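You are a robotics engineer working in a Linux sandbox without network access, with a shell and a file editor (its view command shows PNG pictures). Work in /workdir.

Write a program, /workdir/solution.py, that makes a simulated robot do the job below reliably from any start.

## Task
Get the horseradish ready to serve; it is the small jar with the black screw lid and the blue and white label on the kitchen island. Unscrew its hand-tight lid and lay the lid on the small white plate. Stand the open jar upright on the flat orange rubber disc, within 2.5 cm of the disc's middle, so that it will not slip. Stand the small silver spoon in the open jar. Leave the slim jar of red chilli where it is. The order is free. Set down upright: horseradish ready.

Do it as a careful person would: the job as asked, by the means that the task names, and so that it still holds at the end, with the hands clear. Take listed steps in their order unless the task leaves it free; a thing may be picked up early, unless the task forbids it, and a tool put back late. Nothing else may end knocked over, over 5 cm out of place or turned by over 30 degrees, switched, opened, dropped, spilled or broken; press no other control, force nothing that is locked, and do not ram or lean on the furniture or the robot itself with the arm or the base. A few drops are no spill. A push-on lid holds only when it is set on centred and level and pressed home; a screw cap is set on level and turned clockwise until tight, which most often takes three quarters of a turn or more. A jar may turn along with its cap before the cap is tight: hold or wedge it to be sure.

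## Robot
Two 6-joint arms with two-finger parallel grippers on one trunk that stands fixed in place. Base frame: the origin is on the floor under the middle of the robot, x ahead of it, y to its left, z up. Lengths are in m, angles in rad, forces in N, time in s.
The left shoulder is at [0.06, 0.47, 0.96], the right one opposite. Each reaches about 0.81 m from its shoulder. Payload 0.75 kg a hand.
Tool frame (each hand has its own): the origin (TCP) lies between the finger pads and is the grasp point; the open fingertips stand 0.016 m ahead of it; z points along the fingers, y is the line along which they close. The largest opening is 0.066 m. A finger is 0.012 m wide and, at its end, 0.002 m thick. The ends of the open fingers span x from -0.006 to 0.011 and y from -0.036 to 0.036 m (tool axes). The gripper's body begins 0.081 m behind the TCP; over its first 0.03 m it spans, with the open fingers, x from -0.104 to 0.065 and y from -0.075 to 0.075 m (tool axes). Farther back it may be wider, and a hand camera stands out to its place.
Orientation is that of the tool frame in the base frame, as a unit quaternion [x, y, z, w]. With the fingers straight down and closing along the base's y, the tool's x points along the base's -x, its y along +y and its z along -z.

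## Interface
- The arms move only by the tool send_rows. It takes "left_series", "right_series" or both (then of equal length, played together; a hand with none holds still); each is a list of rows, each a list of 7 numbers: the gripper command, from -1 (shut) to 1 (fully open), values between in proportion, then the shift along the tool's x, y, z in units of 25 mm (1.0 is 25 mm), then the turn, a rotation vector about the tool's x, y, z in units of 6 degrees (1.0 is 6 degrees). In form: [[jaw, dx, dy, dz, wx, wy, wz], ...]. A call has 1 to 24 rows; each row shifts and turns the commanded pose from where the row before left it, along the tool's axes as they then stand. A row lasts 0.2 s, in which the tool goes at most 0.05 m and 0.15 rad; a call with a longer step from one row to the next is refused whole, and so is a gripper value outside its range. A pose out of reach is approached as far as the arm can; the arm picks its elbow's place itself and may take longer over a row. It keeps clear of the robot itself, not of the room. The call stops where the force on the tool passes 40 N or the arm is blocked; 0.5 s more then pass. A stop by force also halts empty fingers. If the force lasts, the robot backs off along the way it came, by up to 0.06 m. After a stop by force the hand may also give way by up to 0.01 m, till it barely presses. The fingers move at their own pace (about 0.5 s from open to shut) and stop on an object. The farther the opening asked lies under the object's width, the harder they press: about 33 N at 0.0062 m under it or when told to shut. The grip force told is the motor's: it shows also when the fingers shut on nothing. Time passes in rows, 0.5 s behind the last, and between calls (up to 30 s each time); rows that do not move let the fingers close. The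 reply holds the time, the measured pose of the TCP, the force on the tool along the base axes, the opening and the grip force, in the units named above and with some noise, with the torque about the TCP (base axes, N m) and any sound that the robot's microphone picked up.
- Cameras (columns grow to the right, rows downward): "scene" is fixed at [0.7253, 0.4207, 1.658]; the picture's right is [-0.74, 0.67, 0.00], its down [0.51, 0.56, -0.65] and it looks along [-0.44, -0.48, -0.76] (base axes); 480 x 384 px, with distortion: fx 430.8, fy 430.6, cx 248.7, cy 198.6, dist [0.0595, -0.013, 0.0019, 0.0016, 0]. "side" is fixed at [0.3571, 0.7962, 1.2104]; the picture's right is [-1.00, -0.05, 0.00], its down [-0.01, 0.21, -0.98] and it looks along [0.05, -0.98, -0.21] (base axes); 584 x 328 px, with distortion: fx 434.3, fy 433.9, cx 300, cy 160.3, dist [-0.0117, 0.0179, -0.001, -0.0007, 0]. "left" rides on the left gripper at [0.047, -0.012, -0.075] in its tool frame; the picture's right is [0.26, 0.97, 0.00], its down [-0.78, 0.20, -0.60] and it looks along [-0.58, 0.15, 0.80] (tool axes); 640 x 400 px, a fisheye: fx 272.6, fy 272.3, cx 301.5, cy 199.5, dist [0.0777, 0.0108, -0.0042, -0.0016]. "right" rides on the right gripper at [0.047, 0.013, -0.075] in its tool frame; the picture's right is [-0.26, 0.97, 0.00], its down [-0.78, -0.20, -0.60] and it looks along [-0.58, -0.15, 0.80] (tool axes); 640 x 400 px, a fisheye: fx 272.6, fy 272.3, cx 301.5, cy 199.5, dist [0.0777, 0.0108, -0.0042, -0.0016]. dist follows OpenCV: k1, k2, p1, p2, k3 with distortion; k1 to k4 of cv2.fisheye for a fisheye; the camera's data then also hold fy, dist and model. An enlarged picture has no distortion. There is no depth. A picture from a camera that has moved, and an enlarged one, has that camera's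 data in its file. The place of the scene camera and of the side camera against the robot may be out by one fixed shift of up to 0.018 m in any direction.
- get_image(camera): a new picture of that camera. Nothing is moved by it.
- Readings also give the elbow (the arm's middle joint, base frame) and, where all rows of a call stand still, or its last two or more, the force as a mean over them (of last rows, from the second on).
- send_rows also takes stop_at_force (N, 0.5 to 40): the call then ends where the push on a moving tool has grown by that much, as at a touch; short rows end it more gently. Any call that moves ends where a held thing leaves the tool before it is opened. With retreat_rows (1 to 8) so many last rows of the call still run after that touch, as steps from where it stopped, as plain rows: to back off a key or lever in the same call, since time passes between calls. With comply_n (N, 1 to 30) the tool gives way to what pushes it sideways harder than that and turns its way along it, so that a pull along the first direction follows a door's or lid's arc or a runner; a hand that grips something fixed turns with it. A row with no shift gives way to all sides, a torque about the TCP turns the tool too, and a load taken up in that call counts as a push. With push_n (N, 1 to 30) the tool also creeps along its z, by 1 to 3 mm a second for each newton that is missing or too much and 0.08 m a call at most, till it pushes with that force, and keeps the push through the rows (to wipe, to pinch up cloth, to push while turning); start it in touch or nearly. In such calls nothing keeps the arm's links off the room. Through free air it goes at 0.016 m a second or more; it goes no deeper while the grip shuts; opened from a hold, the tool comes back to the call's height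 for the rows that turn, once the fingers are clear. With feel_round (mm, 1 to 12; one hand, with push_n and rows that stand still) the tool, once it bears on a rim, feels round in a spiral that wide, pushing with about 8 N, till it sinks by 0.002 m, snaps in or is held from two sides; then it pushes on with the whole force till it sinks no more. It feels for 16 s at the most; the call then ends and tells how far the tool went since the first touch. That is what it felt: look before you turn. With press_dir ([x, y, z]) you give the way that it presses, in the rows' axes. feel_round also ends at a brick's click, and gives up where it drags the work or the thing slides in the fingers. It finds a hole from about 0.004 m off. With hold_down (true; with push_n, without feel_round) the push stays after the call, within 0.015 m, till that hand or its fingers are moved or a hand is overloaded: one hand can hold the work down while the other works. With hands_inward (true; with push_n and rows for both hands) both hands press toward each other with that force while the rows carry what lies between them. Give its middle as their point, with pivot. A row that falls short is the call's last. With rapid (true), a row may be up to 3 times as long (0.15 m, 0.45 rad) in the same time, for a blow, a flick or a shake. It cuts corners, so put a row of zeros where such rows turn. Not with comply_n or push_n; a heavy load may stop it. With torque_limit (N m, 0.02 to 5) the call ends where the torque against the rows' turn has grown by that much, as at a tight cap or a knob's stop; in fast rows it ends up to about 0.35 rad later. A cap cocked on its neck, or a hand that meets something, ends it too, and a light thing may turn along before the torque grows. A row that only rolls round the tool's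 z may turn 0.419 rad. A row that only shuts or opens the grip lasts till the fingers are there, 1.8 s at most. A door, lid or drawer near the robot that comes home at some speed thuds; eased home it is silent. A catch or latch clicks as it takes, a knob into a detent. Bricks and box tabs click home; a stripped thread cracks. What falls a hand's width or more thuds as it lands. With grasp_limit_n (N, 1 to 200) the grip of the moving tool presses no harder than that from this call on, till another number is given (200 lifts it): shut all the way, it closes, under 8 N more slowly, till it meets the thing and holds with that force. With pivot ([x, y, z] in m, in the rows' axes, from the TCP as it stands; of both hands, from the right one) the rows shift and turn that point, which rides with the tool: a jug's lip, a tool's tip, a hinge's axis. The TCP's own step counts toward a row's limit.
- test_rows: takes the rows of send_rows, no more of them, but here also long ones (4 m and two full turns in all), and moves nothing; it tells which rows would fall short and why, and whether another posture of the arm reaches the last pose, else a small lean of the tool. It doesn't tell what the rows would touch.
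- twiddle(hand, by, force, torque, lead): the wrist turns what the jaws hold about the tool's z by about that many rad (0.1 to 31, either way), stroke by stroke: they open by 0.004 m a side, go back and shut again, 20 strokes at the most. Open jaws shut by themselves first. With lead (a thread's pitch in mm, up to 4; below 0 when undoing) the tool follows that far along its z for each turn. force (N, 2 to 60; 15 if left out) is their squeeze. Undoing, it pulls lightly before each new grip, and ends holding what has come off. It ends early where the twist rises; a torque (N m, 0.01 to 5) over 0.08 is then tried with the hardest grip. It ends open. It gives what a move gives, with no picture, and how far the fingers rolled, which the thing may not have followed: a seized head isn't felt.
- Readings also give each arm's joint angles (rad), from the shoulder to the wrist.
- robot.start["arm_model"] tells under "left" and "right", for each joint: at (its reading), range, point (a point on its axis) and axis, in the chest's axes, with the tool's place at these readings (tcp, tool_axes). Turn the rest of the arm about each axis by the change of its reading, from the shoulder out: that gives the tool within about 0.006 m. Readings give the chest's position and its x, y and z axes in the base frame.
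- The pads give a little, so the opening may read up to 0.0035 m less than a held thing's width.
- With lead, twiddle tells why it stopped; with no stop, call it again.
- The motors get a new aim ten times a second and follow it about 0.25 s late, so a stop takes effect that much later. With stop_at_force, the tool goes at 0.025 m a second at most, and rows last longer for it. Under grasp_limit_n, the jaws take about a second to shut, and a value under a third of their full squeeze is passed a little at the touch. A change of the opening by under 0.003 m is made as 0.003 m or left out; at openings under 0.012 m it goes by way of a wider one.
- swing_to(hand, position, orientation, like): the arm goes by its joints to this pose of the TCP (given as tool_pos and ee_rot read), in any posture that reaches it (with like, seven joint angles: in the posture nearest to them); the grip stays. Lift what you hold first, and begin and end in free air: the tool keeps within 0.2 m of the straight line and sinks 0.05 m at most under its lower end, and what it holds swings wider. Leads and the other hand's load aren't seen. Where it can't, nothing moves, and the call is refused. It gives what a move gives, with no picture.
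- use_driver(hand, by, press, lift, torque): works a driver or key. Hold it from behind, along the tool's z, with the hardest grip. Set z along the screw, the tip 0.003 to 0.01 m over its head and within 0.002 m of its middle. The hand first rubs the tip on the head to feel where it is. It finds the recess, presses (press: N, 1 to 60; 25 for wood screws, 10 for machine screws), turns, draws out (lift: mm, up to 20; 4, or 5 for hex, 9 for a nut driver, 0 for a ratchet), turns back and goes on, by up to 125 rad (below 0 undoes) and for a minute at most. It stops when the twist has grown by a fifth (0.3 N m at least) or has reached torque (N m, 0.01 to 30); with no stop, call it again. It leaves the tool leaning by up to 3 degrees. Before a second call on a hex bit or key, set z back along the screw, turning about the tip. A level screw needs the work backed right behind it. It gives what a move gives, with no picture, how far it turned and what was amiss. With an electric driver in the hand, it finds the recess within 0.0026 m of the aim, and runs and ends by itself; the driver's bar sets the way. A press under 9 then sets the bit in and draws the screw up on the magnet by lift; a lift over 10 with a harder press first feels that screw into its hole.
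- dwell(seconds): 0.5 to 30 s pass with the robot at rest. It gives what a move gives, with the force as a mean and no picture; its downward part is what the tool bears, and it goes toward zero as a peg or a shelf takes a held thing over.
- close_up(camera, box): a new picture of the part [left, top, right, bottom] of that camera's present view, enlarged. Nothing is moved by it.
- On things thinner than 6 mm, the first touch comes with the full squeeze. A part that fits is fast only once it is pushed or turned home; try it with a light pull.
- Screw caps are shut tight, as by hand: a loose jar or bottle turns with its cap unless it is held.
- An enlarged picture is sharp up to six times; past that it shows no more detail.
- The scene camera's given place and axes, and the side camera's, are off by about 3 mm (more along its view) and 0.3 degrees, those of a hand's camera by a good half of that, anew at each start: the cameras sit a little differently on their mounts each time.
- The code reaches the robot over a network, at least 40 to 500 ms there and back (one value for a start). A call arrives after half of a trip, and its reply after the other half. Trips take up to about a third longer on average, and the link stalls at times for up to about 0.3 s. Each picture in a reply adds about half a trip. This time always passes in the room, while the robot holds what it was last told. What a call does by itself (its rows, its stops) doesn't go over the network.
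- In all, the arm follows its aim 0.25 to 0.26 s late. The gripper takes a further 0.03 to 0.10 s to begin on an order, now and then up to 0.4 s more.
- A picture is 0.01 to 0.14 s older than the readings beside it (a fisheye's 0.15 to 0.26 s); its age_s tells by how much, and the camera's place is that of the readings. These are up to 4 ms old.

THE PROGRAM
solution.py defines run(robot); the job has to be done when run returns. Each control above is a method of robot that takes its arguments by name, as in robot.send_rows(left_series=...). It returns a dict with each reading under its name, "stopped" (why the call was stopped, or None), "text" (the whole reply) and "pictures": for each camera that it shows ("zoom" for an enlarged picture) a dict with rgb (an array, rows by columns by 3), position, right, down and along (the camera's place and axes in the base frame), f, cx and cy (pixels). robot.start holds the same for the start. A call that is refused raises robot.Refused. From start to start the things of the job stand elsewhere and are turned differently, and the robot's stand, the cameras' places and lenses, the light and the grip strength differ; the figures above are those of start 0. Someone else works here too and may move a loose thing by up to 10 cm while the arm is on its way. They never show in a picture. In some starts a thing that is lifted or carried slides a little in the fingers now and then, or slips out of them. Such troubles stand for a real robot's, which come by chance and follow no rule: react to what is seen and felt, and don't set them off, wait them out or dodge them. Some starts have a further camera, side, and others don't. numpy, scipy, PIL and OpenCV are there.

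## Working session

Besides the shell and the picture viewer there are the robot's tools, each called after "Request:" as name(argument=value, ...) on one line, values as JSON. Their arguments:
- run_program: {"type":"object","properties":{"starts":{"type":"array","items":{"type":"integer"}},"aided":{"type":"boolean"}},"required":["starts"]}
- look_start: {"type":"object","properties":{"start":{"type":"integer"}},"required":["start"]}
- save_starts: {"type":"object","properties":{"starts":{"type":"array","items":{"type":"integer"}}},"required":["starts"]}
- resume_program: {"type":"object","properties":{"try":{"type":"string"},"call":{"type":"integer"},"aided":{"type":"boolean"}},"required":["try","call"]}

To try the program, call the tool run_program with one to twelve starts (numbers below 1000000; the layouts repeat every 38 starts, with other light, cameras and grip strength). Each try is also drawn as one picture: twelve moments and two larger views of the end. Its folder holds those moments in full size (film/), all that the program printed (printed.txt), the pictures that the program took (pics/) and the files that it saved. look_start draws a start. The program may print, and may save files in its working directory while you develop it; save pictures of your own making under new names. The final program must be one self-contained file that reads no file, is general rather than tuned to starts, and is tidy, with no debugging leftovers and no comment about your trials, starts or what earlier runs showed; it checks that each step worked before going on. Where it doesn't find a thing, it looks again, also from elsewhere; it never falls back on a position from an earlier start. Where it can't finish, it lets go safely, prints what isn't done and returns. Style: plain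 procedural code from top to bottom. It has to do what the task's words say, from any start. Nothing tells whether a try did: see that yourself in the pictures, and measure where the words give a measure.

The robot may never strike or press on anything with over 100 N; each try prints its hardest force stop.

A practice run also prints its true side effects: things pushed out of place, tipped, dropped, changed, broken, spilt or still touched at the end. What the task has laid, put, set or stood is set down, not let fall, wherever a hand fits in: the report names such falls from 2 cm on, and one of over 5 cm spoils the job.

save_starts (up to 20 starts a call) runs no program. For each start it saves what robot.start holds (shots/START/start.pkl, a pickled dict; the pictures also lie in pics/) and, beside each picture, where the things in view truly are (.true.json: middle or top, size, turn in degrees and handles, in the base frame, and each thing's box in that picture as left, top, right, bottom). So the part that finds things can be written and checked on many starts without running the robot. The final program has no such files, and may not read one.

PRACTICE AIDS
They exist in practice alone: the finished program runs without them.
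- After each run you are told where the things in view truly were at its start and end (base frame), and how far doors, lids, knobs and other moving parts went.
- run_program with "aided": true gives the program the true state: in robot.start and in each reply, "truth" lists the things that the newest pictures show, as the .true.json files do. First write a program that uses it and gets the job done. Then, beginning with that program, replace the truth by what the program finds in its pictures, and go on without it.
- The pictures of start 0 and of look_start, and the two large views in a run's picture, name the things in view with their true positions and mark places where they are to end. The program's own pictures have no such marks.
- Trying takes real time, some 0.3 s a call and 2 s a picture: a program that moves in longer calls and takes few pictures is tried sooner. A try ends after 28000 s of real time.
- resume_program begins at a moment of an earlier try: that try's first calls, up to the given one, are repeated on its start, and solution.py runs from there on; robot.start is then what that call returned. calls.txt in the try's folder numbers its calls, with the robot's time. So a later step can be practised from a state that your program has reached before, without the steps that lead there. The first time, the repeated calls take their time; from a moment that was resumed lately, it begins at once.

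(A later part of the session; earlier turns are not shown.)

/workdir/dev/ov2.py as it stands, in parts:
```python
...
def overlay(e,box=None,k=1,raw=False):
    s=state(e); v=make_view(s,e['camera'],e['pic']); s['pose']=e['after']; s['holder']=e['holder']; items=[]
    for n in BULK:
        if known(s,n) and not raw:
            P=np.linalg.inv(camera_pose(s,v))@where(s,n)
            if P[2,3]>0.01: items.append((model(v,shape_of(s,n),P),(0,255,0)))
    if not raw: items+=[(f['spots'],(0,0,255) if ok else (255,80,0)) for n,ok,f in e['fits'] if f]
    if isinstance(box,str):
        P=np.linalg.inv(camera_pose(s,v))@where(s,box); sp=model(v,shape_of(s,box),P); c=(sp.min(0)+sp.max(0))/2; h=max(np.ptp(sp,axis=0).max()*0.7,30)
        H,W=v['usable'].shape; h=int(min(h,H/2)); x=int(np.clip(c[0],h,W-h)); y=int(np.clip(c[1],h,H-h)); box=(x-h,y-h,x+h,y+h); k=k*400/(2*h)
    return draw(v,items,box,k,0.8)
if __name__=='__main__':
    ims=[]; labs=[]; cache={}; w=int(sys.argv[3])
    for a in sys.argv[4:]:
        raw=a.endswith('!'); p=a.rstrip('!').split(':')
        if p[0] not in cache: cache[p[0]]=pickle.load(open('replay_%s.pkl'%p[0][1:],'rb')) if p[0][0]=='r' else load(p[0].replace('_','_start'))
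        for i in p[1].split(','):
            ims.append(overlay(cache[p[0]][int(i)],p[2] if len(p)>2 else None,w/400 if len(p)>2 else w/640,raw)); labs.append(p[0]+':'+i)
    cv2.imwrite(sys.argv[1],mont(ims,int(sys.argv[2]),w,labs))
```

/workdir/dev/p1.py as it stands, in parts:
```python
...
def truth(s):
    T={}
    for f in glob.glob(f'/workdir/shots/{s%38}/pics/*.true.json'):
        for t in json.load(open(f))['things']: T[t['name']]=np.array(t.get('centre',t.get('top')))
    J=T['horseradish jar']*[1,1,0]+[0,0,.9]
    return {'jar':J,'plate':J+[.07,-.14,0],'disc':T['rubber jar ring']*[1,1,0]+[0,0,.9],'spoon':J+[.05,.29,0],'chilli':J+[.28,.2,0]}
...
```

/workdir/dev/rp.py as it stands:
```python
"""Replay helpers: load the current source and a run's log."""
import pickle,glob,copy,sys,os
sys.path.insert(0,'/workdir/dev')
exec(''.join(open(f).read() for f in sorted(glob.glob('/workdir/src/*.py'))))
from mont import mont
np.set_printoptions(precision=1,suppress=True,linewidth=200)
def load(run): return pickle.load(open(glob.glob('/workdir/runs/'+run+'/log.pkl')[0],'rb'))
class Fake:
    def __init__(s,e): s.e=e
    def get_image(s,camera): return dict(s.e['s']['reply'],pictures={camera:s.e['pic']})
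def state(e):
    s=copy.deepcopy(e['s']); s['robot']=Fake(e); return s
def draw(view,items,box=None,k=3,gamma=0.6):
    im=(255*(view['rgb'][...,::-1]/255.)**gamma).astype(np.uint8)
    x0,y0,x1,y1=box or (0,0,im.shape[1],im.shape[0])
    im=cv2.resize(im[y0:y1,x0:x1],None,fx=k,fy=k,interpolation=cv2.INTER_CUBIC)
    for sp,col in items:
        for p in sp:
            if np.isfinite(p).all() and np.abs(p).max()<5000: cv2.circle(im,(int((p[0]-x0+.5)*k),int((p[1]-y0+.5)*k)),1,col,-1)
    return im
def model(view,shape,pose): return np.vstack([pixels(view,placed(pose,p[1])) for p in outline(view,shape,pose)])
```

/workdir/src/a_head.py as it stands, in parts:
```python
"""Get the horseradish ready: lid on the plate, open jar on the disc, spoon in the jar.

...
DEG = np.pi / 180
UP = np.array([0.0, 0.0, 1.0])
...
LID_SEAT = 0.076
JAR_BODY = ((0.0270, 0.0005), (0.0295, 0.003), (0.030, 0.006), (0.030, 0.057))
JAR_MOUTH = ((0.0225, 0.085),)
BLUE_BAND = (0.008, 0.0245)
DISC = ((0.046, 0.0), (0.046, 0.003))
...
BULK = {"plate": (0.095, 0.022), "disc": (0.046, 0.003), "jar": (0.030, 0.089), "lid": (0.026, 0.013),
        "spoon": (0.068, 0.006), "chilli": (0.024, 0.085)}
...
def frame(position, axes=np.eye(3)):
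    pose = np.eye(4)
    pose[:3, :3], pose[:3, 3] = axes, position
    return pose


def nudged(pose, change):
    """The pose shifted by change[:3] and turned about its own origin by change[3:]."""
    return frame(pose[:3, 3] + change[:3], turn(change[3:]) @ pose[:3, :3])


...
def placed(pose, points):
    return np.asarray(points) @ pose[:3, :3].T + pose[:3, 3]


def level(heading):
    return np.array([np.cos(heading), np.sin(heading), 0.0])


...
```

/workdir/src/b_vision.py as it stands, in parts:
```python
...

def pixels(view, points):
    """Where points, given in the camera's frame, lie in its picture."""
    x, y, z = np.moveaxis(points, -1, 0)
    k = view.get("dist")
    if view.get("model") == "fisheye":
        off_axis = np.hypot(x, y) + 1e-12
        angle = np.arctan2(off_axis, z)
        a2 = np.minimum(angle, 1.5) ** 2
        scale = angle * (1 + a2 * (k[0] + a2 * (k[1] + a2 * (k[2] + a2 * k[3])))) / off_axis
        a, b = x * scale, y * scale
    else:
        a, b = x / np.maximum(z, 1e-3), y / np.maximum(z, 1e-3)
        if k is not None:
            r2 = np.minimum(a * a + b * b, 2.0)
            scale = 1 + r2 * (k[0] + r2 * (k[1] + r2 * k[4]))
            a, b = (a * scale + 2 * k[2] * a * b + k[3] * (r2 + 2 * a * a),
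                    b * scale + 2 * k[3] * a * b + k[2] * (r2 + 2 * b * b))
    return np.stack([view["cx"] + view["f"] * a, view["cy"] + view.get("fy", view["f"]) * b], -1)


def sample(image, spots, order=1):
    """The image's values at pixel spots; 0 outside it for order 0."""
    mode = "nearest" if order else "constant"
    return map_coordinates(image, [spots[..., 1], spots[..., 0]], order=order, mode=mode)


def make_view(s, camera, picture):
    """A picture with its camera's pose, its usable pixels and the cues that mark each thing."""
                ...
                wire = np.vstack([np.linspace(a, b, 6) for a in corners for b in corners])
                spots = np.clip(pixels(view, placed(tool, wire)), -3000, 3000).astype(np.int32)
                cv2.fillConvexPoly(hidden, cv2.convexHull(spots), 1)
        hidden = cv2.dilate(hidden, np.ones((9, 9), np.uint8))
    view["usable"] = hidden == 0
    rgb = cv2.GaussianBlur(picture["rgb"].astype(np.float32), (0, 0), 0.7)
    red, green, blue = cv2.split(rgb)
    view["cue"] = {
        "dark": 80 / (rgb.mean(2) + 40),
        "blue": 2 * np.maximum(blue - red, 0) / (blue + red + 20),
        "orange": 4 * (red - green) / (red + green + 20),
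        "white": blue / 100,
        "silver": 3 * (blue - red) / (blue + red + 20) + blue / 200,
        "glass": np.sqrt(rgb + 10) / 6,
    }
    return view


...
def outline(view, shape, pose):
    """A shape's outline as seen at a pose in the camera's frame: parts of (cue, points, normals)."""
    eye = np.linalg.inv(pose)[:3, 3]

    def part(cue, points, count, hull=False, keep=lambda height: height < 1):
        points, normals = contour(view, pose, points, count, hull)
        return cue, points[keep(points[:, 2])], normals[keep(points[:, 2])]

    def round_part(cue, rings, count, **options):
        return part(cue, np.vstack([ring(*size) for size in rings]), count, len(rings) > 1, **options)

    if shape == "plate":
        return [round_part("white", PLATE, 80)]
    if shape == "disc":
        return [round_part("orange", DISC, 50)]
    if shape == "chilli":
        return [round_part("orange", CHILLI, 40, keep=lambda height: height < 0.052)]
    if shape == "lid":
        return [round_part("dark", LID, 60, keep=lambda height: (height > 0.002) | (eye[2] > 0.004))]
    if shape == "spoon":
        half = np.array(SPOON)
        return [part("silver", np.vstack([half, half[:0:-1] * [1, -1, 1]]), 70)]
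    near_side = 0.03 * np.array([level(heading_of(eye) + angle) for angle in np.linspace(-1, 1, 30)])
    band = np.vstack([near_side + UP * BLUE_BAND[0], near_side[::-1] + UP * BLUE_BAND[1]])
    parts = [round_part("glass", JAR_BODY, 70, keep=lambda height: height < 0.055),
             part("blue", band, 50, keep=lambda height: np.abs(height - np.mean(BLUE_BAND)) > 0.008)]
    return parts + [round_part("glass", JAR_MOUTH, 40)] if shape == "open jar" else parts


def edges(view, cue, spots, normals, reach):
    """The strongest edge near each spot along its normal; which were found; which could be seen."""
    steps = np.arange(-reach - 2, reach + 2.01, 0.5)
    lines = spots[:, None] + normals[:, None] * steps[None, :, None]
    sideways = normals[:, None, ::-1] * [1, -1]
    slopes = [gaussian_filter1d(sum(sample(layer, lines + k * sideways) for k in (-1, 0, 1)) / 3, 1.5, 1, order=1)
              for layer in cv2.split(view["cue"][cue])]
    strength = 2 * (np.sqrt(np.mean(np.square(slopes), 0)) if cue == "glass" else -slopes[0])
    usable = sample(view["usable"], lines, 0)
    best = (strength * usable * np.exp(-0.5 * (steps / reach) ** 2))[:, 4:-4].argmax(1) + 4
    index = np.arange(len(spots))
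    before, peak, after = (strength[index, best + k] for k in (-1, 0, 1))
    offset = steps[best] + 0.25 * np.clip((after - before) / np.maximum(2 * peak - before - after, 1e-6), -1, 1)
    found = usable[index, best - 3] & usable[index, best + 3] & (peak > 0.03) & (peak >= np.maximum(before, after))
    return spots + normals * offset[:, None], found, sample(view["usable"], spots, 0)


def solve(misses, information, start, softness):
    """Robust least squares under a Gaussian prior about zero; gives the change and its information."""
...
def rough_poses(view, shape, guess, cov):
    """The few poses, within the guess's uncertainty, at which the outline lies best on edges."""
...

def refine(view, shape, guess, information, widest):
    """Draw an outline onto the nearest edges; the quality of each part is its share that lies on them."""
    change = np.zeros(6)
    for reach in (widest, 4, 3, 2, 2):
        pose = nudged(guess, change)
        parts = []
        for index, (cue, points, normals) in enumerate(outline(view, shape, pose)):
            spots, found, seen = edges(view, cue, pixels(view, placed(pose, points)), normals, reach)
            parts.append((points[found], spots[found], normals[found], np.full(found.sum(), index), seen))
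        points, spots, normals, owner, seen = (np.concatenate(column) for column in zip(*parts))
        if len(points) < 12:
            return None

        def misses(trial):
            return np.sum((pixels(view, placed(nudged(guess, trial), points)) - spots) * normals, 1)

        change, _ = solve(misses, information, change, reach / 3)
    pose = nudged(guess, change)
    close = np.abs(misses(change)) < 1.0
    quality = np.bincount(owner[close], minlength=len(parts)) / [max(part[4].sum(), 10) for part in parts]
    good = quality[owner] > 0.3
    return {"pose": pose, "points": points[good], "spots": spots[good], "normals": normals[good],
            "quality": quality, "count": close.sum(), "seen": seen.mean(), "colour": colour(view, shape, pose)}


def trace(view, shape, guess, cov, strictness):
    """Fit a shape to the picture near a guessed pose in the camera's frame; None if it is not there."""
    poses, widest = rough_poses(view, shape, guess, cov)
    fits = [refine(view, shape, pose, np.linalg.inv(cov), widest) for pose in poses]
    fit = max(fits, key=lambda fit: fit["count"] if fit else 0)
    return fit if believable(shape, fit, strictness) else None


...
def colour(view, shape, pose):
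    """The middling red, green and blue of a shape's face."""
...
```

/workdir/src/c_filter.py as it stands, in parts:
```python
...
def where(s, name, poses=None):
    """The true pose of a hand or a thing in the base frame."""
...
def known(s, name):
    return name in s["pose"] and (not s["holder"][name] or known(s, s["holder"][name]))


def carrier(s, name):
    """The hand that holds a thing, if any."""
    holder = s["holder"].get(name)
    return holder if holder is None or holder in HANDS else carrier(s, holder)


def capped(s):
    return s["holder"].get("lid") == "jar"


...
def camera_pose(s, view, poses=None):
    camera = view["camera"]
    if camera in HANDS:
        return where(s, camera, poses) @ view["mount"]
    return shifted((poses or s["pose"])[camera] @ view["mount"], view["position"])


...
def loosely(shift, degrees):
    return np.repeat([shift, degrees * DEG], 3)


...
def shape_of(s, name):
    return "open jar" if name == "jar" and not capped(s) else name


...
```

View /workdir/dev/o1.png

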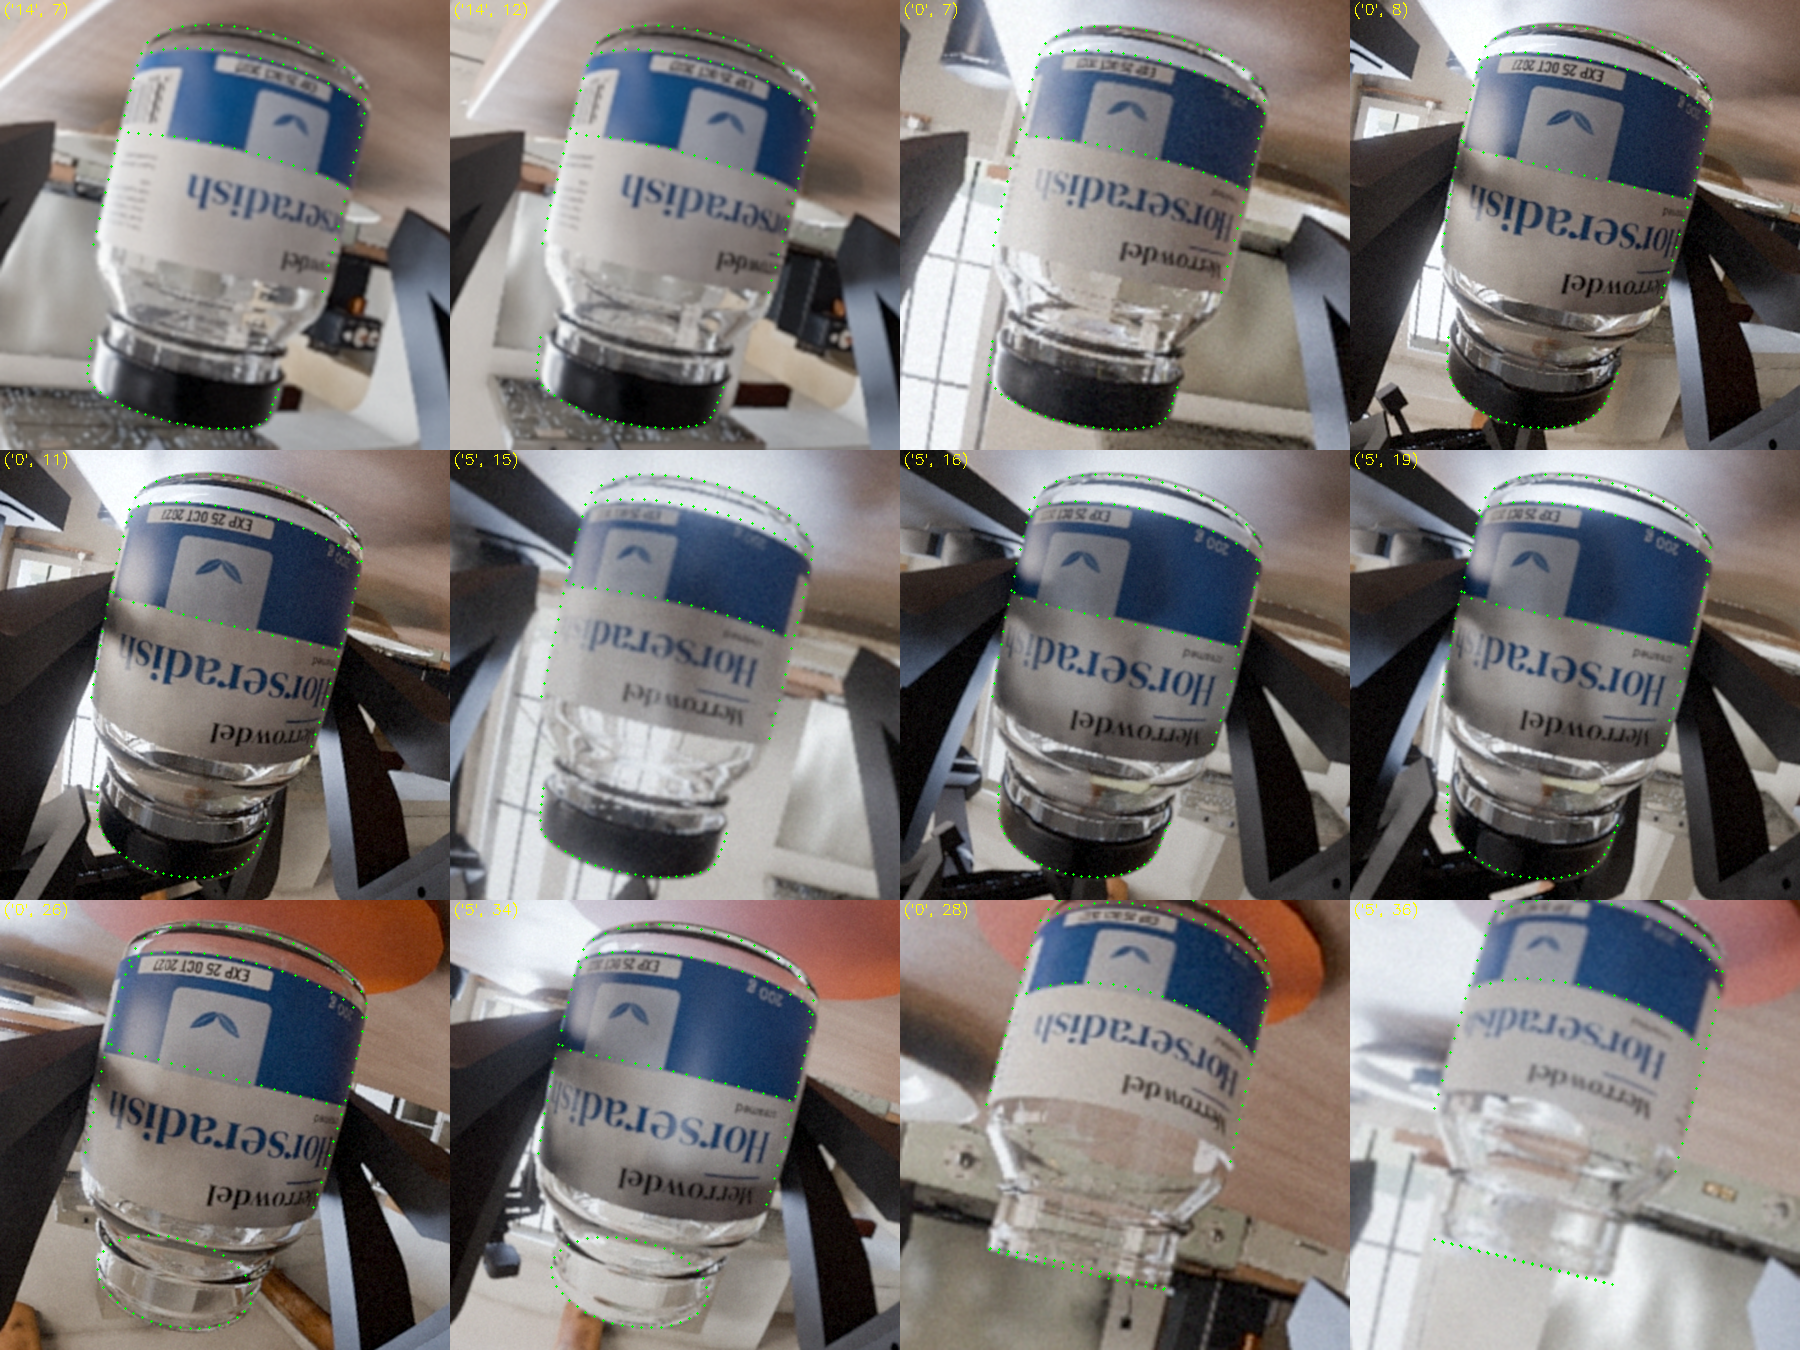

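```bash
cd /workdir && python3 - <<'E'
p='/workdir/src/a_head.py'; t=open(p).read()
t=t.replace('BLUE_BAND = (0.008, 0.0245)','BLUE_BAND = (0.0075, 0.0275)')
open(p,'w').write(t)
p='/workdir/src/b_vision.py'; t=open(p).read()
t=t.replace('''        "dark": 80 / (rgb.mean(2) + 40),
        "blue": 2 * np.maximum(blue - red, 0) / (blue + red + 20),
''','''        "dark": -np.sqrt(np.minimum(rgb.mean(2), 150) + 10) / 6,
        "blue": np.maximum(blue - red, -15) / 70,
''').replace('''"silver": 3 * (blue - red) / (blue + red + 20) + blue / 200,''','''"silver": (blue - 0.65 * red) / 55,''')
t=t.replace('''    parts = [round_part("glass", JAR_BODY, 70, keep=lambda height: height < 0.055),
             part("blue", band, 50, keep=lambda height: np.abs(height - np.mean(BLUE_BAND)) > 0.008)]
    return parts + [round_part("glass", JAR_MOUTH, 40)] if shape == "open jar" else parts
''','''    if shape == "jar":
        cue, points, normals = outline(view, "lid", pose @ frame(UP * LID_SEAT))[0]
        top = cue, points + UP * LID_SEAT, normals
    else:
        top = round_part("glass", JAR_MOUTH, 40)
    return [round_part("glass", JAR_BODY, 70, keep=lambda height: height < 0.055),
            part("blue", band, 50, keep=lambda height: np.abs(height - np.mean(BLUE_BAND)) > 0.0098), top]
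''')
t=t.replace('''    found = usable[index, best - 3] & usable[index, best + 3] & (peak > 0.03) & (peak >= np.maximum(before, after))
    return spots + normals * offset[:, None], found, sample(view["usable"], spots, 0)''','''    found = usable[index, best - 3] & usable[index, best + 3] & (peak >= np.maximum(before, after))
    return spots + normals * offset[:, None], peak * found, sample(view["usable"], spots, 0)''')
a=t.index('def refine('); b=t.index('def trace(')
t=t[:a]+'''def refine(view, shape, guess, information, widest):
    """Draw an outline onto the nearest edges; the quality of each part is its share that lies on clear ones."""
    change = np.zeros(6)
    tolerance = 0.7 + 0.0005 * view["f"] / np.linalg.norm(guess[:3, 3])
    for reach in (max(widest, 4 * tolerance), 3 * tolerance, 2 * tolerance, 2 * tolerance):
        pose = nudged(guess, change)
        parts = []
        for index, (cue, points, normals) in enumerate(outline(view, shape, pose)):
            spots, strength, seen = edges(view, cue, pixels(view, placed(pose, points)), normals, int(reach) + 1)
            found = strength > 0.03
            parts.append((points[found], spots[found], normals[found], strength[found], np.full(found.sum(), index), seen))
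        points, spots, normals, strength, owner, seen = (np.concatenate(column) for column in zip(*parts))
        if len(points) < 12:
            return None

        def misses(trial):
            return np.sum((pixels(view, placed(nudged(guess, trial), points)) - spots) * normals, 1) / tolerance

        change, _ = solve(misses, information, change, reach / tolerance / 3)
    pose = nudged(guess, change)
    support = (np.abs(misses(change)) < 1) * np.minimum(strength / CLEAR, 1)
    quality = np.bincount(owner, support, len(parts)) / [max(part[-1].sum(), 10) for part in parts]
    good = quality[owner] > 0.25
    return {"pose": pose, "points": points[good], "spots": spots[good], "normals": normals[good] / tolerance,
            "quality": quality, "count": support.sum() - change @ information @ change / 4, "seen": seen.mean(), "colour": colour(view, shape, pose),
            "dbg": (np.abs(misses(change)), strength, owner, [part[-1].sum() for part in parts])}


'''+t[b:]
t=t.replace('def pixels(','CLEAR = 0.12\n\n\ndef pixels(',1)
open(p,'w').write(t)
E
cat > dev/v1.py <<'E'
"""Fits at true and at false places for all replayed looks -> v1_<part>.pkl"""
from rp import *
import rp
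rng=np.random.default_rng(1); part=int(sys.argv[1]); out=[]
only=sys.argv[2].split(',') if len(sys.argv)>2 else BULK
for f in sorted(glob.glob('replay_*.pkl')):
    for i,e in pickle.load(open(f,'rb')).items():
        if i%2!=part: continue
        s=state(e); v=make_view(s,e['camera'],e['pic']); s['pose']=dict(e['after']); s['holder']=e['holder']; cam=np.linalg.inv(camera_pose(s,v))
        for n in only:
            if not known(s,n): continue
            sh=shape_of(s,n); P=where(s,n)
            for neg in (0,1):
                a=rng.uniform(0,6.28); Q=nudged(P,np.r_[level(a)*rng.uniform(.03,.1),0,0,0]) if neg else nudged(P,np.r_[rng.normal(size=3)*.0015,0,0,0])
                g=cam@Q
                if g[2,3]<.01: continue
                pts=np.vstack([p[1] for p in outline(v,sh,g)])
                if sample(v['usable'],pixels(v,placed(g,pts)),0).mean()<.35: continue
                C=np.diag(loosely(.003,1)**2); ps,w=rough_poses(v,sh,g,C); fs=[refine(v,sh,p,np.linalg.inv(C),w) for p in ps]; fit=max(fs,key=lambda f:f['count'] if f else -99)
                eye=np.linalg.inv(cam@P)[:3,3]
                out.append(dict(id='%s:%d'%(f[7:-4],i),cam=e['camera'],shape=sh,neg=neg,fit=fit,held=carrier(s,n),elev=np.arctan2(eye[2],np.hypot(*eye[:2]))/DEG,dist=np.linalg.norm(eye),capped=capped(s),off=np.abs(pixels(v,placed(fit['pose'],pts))-pixels(v,placed(cam@P,pts))).mean() if fit else 0))
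pickle.dump(out,open('v1_%d.pkl'%part,'wb'))
E
cat > dev/v2.py <<'E'
import pickle,numpy as np,sys
import matplotlib; matplotlib.use('Agg'); import matplotlib.pyplot as plt
D=sum([pickle.load(open('v1_%d.pkl'%k,'rb')) for k in (0,1)],[])
shapes=['plate','disc','lid','spoon','chilli','jar','open jar']
fig,ax=plt.subplots(3,4,figsize=(18,12)); ax=ax.ravel(); k=0
for sh in shapes:
    d=[x for x in D if x['shape']==sh and x['fit']]
    views=[(lambda x:x['elev'],lambda x:x['fit']['quality'][0],'elev','q')] if 'jar' not in sh else [(lambda x:x['fit']['quality'][0],lambda x:x['fit']['quality'][2],'sides','top'),(lambda x:x['fit']['quality'][1],lambda x:x['fit']['quality'][[0,2]].mean(),'band','sides+top')]
    for fx,fy,lx,ly in views:
        for x in d: ax[k].plot(fx(x),fy(x),{'left':'<','right':'>','scene':'s'}[x['cam']],color='r' if x['neg'] else ('b' if x['held'] else 'g'),alpha=.6,mfc='none' if x['fit']['seen']<.6 else None)
        ax[k].set_title('%s x=%s y=%s'%(sh,lx,ly)); ax[k].set_ylim(0,1); ax[k].grid(); k+=1
plt.tight_layout(); plt.savefig('o1.png',dpi=90)
E
cd dev; export OMP_NUM_THREADS=1; (for a in "0 9" "5 14"; do (for k in $a; do python3 r2.py 007_$k > r_$k.txt 2>&1; done) & done; wait); time (python3 v1.py 0 & python3 v1.py 1; wait); python3 v2.py
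```

```text
real	1m32.511s
user	2m47.770s
sys	0m0.581s
Traceback (most recent call last):
  File "/workdir/dev/v2.py", line 2, in <module>
    import matplotlib; matplotlib.use('Agg'); import matplotlib.pyplot as plt
    ^^^^^^^^^^^^^^^^^
ModuleNotFoundError: No module named 'matplotlib'
```

```bash
cd /workdir/dev && cat > plot.py <<'E'
import cv2,numpy as np
def scatter(title,pts,xr,yr,W=420):
    im=np.full((W,W,3),255,np.uint8); m=28
    X=lambda x:int(m+(np.clip(x,*xr)-xr[0])/(xr[1]-xr[0])*(W-m-8)); Y=lambda y:int(W-m-(np.clip(y,*yr)-yr[0])/(yr[1]-yr[0])*(W-2*m))
    for t in np.linspace(0,1,11):
        x=xr[0]+t*(xr[1]-xr[0]); y=yr[0]+t*(yr[1]-yr[0])
        cv2.line(im,(X(x),m),(X(x),W-m),(225,)*3); cv2.line(im,(m,Y(y)),(W-8,Y(y)),(225,)*3)
        cv2.putText(im,'%.2g'%x,(X(x)-8,W-10),0,.35,(0,0,0)); cv2.putText(im,'%.2g'%y,(1,Y(y)+3),0,.35,(0,0,0))
    cv2.putText(im,title,(m,18),0,.5,(0,0,0))
    for x,y,col,mk in pts:
        if np.isfinite(x+y): cv2.drawMarker(im,(X(x),Y(y)),col,mk,7,1)
    return im
def grid(ims,cols):
    ims=ims+[np.full_like(ims[0],255)]*(-len(ims)%cols)
    return np.vstack([np.hstack(ims[i:i+cols]) for i in range(0,len(ims),cols)])
E
cat > v2.py <<'E'
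import pickle,numpy as np,sys
from plot import *
D=sum([pickle.load(open('v1_%d.pkl'%k,'rb')) for k in (0,1)],[]); ims=[]
for sh in ['plate','disc','lid','spoon','chilli','jar','open jar']:
    d=[x for x in D if x['shape']==sh and x['fit']]; q=lambda x:x['fit']['quality']
    views=[(lambda x:x['elev'],lambda x:q(x)[0],'elev','q',(-30,70))] if 'jar' not in sh else [(lambda x:q(x)[0],lambda x:q(x)[2],'sides','top',(0,1)),(lambda x:q(x)[1],lambda x:q(x)[[0,2]].mean(),'band','sides+top',(0,1))]
    for fx,fy,lx,ly,xr in views:
        ims.append(scatter('%s x=%s y=%s'%(sh,lx,ly),[(fx(x),fy(x),(0,0,255) if x['neg'] else ((255,0,0) if x['held'] else (0,140,0)),{'left':cv2.MARKER_TILTED_CROSS,'right':cv2.MARKER_DIAMOND,'scene':cv2.MARKER_SQUARE}[x['cam']]) for x in d],xr,(0,1)))
cv2.imwrite('o1.png',grid(ims,3))
E
python3 v2.py
```

```text
(no output)
```

View /workdir/dev/o1.png

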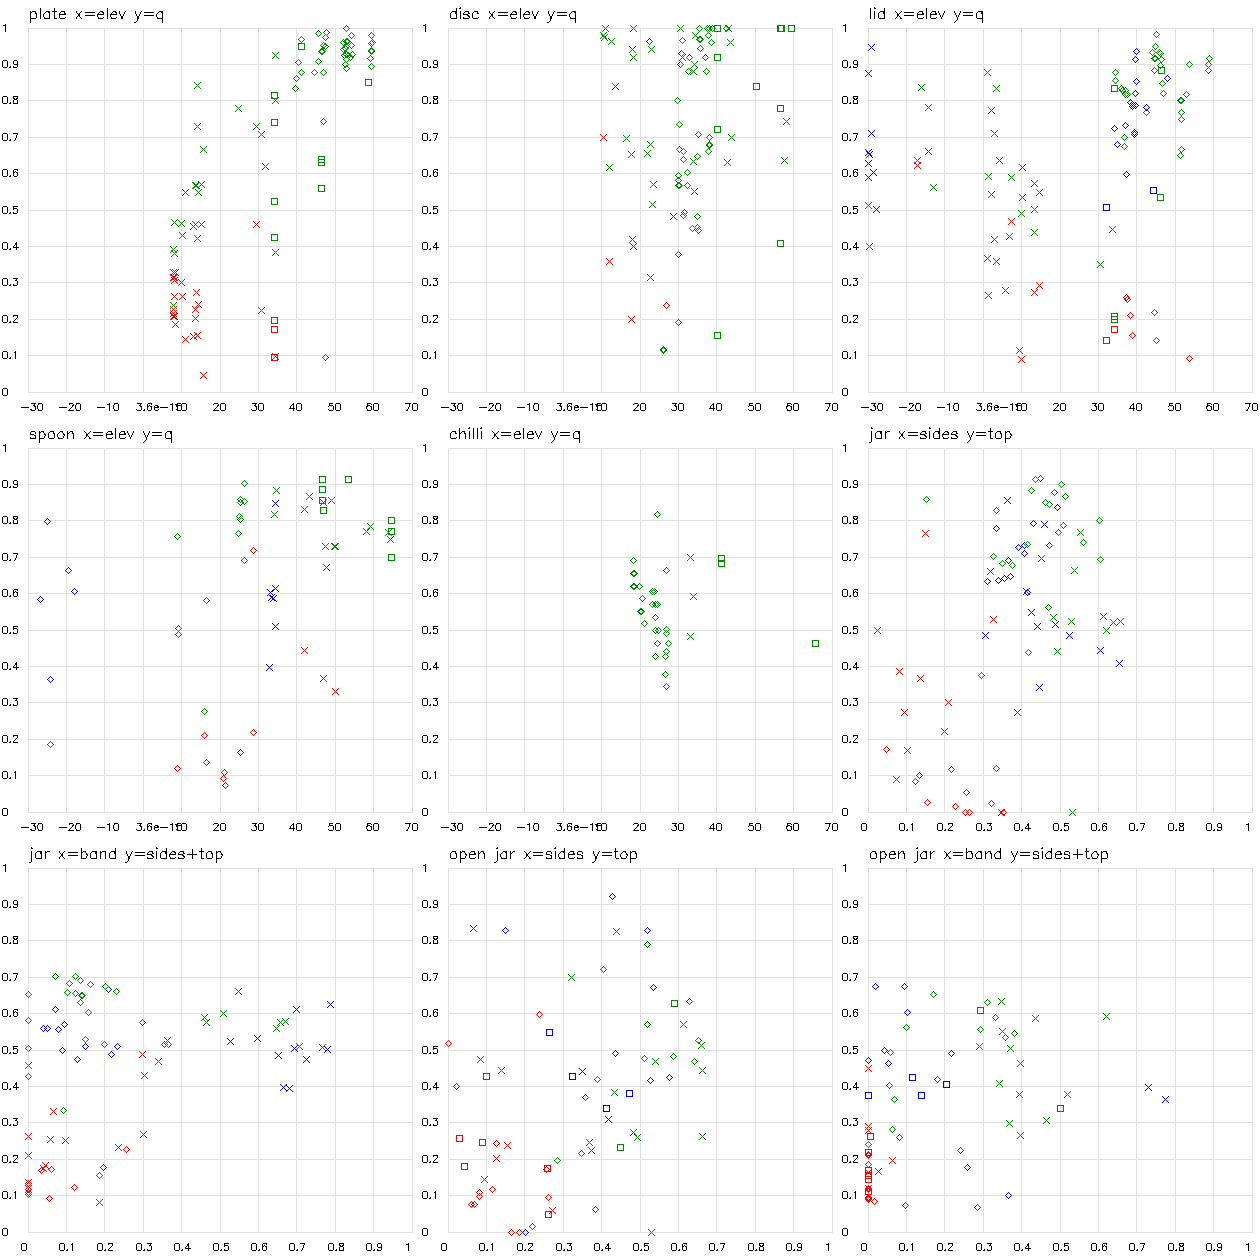

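```bash
cd /workdir/dev && python3 ov2.py o1.png 6 300 r007_0:1,2,5,20,30,47:chilli r007_0:30,32,33,34,37,39:spoon  r007_0:21,23,24,29,45,46:jar r007_5:37,38,45,47,53,54:jar
```

```text
Traceback (most recent call last):
  File "/workdir/dev/ov2.py", line 20, in <module>
    ims.append(overlay(cache[p[0]][int(i)],p[2] if len(p)>2 else None,w/400 if len(p)>2 else w/640,raw)); labs.append(p[0]+':'+i)
               ~~~~~~~^^^^^^^^^^^^^^^^^^^^^^^^^^^^^^^^^^^^^^^^^^^^^^^^^^^^^^^^^^^^^^^^^^^^^^^^^^^^^^^^^
  File "/workdir/dev/ov2.py", line 11, in overlay
    P=np.linalg.inv(camera_pose(s,v))@where(s,box); sp=model(v,shape_of(s,box),P); c=(sp.min(0)+sp.max(0))/2; h=max(np.ptp(sp,axis=0).max()*0.7,30)
                                      ~~~~~^^^^^^^
  File "<string>", line 440, in where
KeyError: 'chilli'
```

View /workdir/dev/o1.png

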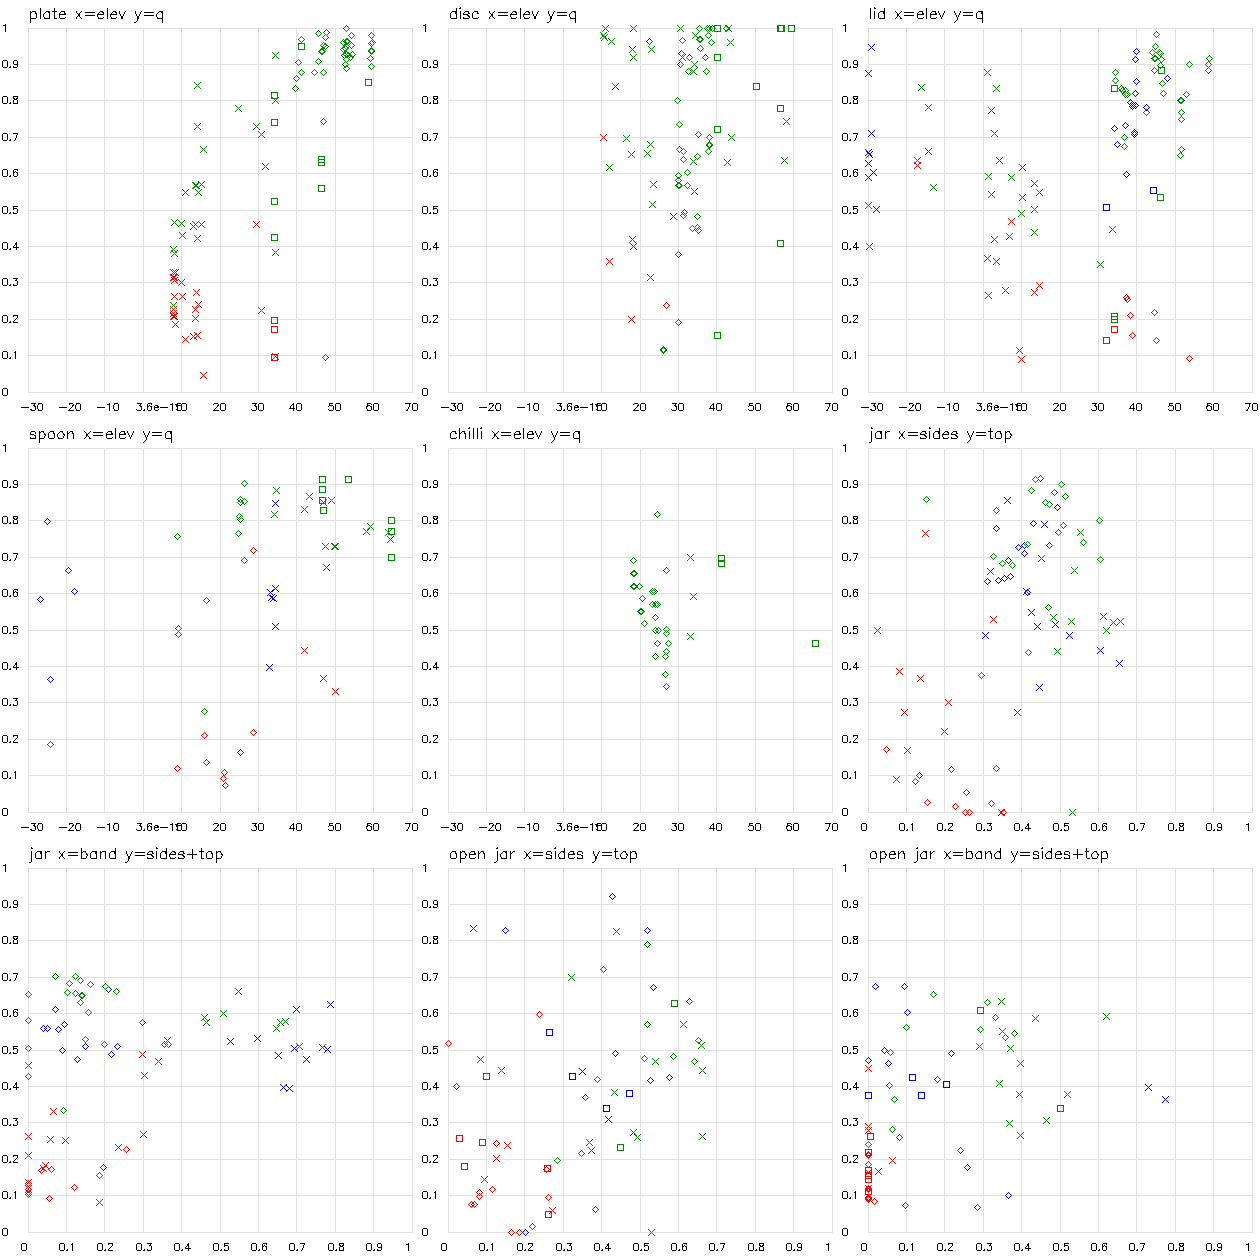

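```bash
cd /workdir/dev && python3 - <<'E'
t=open('ov2.py').read()
t=t.replace("    if isinstance(box,str):\n","    if isinstance(box,str):\n        if not known(s,box): s['pose']=dict(s['pose']); s['holder']=dict(s['holder']); s['pose'][box]=frame(truth(K)[box]); s['holder'][box]=None\n")
t=t.replace("from rp import *","from rp import *\nfrom p1 import truth\nK=0").replace("        for i in p[1].split(','):\n","        K=int(p[0].split('_')[1])\n        for i in p[1].split(','):\n            if (int(i) not in cache[p[0]] if isinstance(cache[p[0]],dict) else 'pic' not in cache[p[0]][int(i)]): continue\n")
t=t.replace("if __name__=='__main__':\n","if __name__=='__main__':\n    if os.path.exists(sys.argv[1]): os.remove(sys.argv[1])\n")
open('ov2.py','w').write(t)
E
python3 ov2.py o1.png 6 300 r007_0:1,2,5,20,30,47:chilli r007_0:30,32,33,34,37,39:spoon  r007_0:21,23,24,29,45,46:jar r007_5:37,38,45,47,53,54:jar
```

```text
(no output)
```

View /workdir/dev/o1.png

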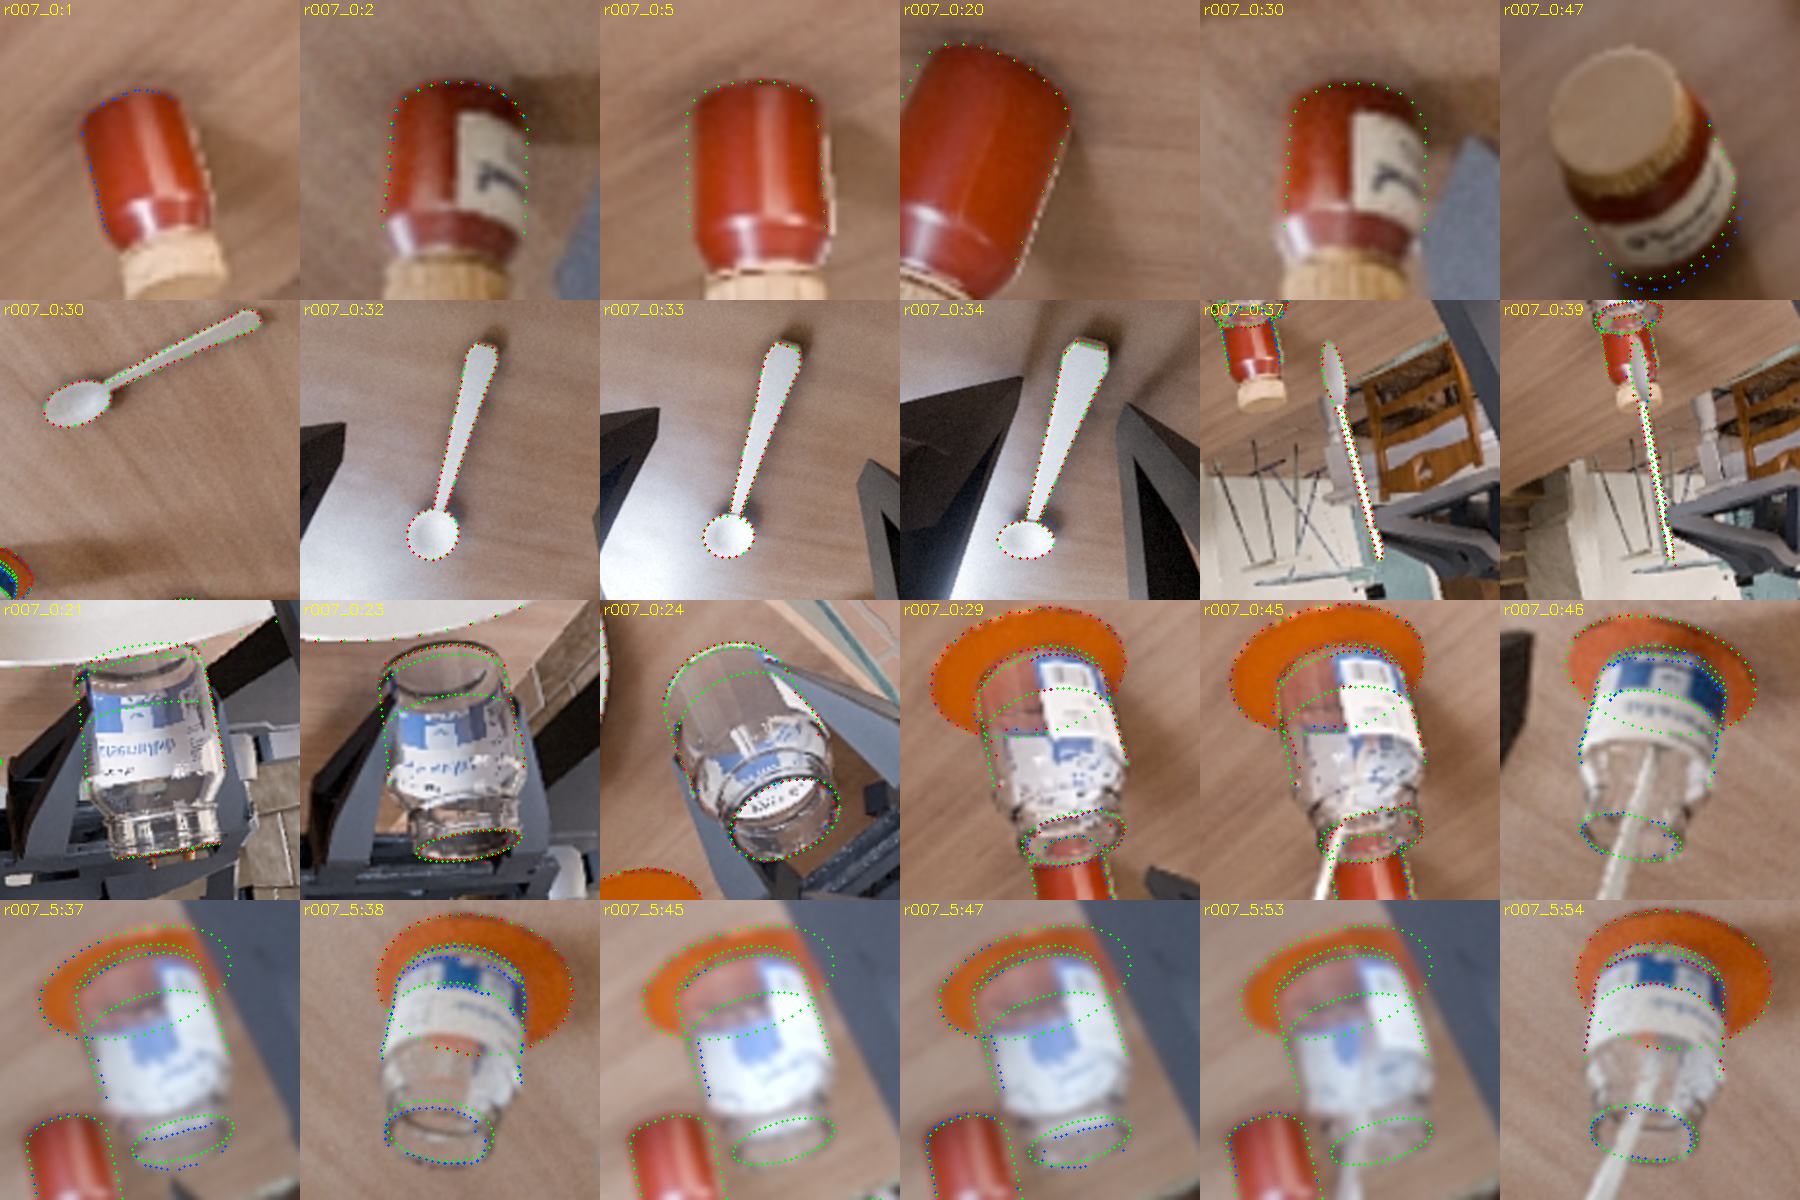

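```bash
cd /workdir && grep -n -B12 -A3 "STOP" runs/007_start5/printed.txt | cut -c1-200 | head -40; grep -h -o '"name": "herb jar"[^}]*' shots/0/pics/*.true.json | head -1; cd dev; cat > v3.py <<'E'
import pickle,numpy as np
D=sum([pickle.load(open('v1_%d.pkl'%k,'rb')) for k in (0,1)],[])
for clear in (0.04,0.06,0.08,0.12):
    o='%.2f'%clear
    for sh in ['plate','disc','lid','spoon','jar','open jar']:
        P={0:[],1:[]}
        for x in D:
            if x['shape']!=sh or (sh in('plate','lid') and x['elev']<18) or (sh=='spoon' and abs(x['elev'])<18): continue
            if x['fit'] is None: P[x['neg']].append(0); continue
            if x['fit']['seen']<.45 or (x['neg'] and x['off']<4): continue
            m,st,ow,c=x['fit']['dbg']; q=np.bincount(ow,(m<1)*np.minimum(st/clear,1),len(c))/np.maximum(c,10)
            P[x['neg']].append(q[0] if len(q)==1 else (q[0]+q[2]+q[1])/2)
        o+=' | %s +%s -%s'%(sh,np.round(np.percentile(P[0],[5,15,50])*100).astype(int),np.round(np.sort(P[1])[-3:]*100).astype(int))
    print(o)
E
python3 v3.py
```

```text
70-      #52 right 1 at [415.0 0.3 996.2] op 49.8 other [419.9 3.3 931.9] op 57.4
71-      #53 right 16 at [420.5 -1.5 994.1] op 49.8 other [419.1 2.7 931.8] op 57.4
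72-      #54 right 1 at [420.3 -1.4 994.2] op 65.7 other [418.9 2.7 931.8] op 57.4
73-      #55 right 17 at [414.7 0.4 997.9] op 65.7 other [418.9 2.8 931.8] op 57.4
74-L21 #56 t102 left  | jar-44/18 lid+69 | b[-1.5 5.0 -12.5 -1.6 -3.5 -0.6] |  ERR jar[-0.4 4.4 4.0] t0 lid[-0.9 4.4 2.9] t0
75-L22 #57 t102 right  | plate-73 disc- jar- lid+64 chill- | b[2.6 -1.8 -3.8 -0.7 1.7 3.1] |  ERR jar[-0.8 4.6 3.8] t0 lid[-1.2 5.0 2.7] t0
76-      #58 right 5 at [414.5 1.3 990.5] op 65.7 other [418.7 3.1 931.6] op 57.4
77-      #59 right 5 at [415.4 -1.2 990.7] op 65.7 other [418.7 3.1 931.6] op 57.4
78-      #60 right 5 at [414.4 -1.7 995.8] op 65.7 other [418.7 3.1 931.6] op 57.4
79-   settle right True calls 3 err [-0.7 -1.1 0.0] [-0.4 0.5 0.1]
80-      #61 right 1 at [414.8 -1.1 995.8] op 49.0 other [419.0 3.5 931.7] op 57.4
81-      #62 right 16 at [420.4 -2.9 994.0] op 49.0 other [417.9 2.3 931.8] op 57.4
82:   >> #63 STOP stopped in row 6 (right hand): the force on the tool passed its limit at 40 N (the readings are from after the stop); the commanded pose is now the measured one
83-   >> #63 stops so far: 1, the hardest at 40 N
84-   >> #63 stopped in row 6 (right hand): the force on the tool passed its limit at 40 N (the readings are from after the stop); the commanded pose is now the measured one
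85-      #63 right 7 at [421.1 -2.9 995.7] op 49.0 other [418.3 1.1 933.5] op 57.4
0.04 | plate +[60 77 93] -[28 40 51] | disc +[ 0 49 72] -[40 42 47] | lid +[32 67 83] -[26 32 33] | spoon +[52 69 80] -[44 44 72] | jar +[52 65 82] -[50 62 68] | open jar +[42 54 72] -[42 49 66]
0.06 | plate +[60 77 93] -[28 40 50] | disc +[ 0 49 71] -[40 42 42] | lid +[31 67 83] -[25 30 33] | spoon +[52 69 80] -[41 44 72] | jar +[52 64 80] -[49 61 68] | open jar +[39 52 70] -[41 45 61]
0.08 | plate +[59 76 93] -[28 39 49] | disc +[ 0 48 71] -[38 40 42] | lid +[29 65 83] -[24 29 32] | spoon +[52 69 80] -[39 44 72] | jar +[49 63 78] -[47 60 66] | open jar +[36 50 67] -[39 41 57]
0.12 | plate +[58 73 93] -[22 38 46] | disc +[ 0 45 70] -[36 40 42] | lid +[22 62 82] -[22 26 26] | spoon +[51 69 80] -[37 44 72] | jar +[43 58 72] -[46 58 64] | open jar +[31 44 63] -[31 34 51]
```

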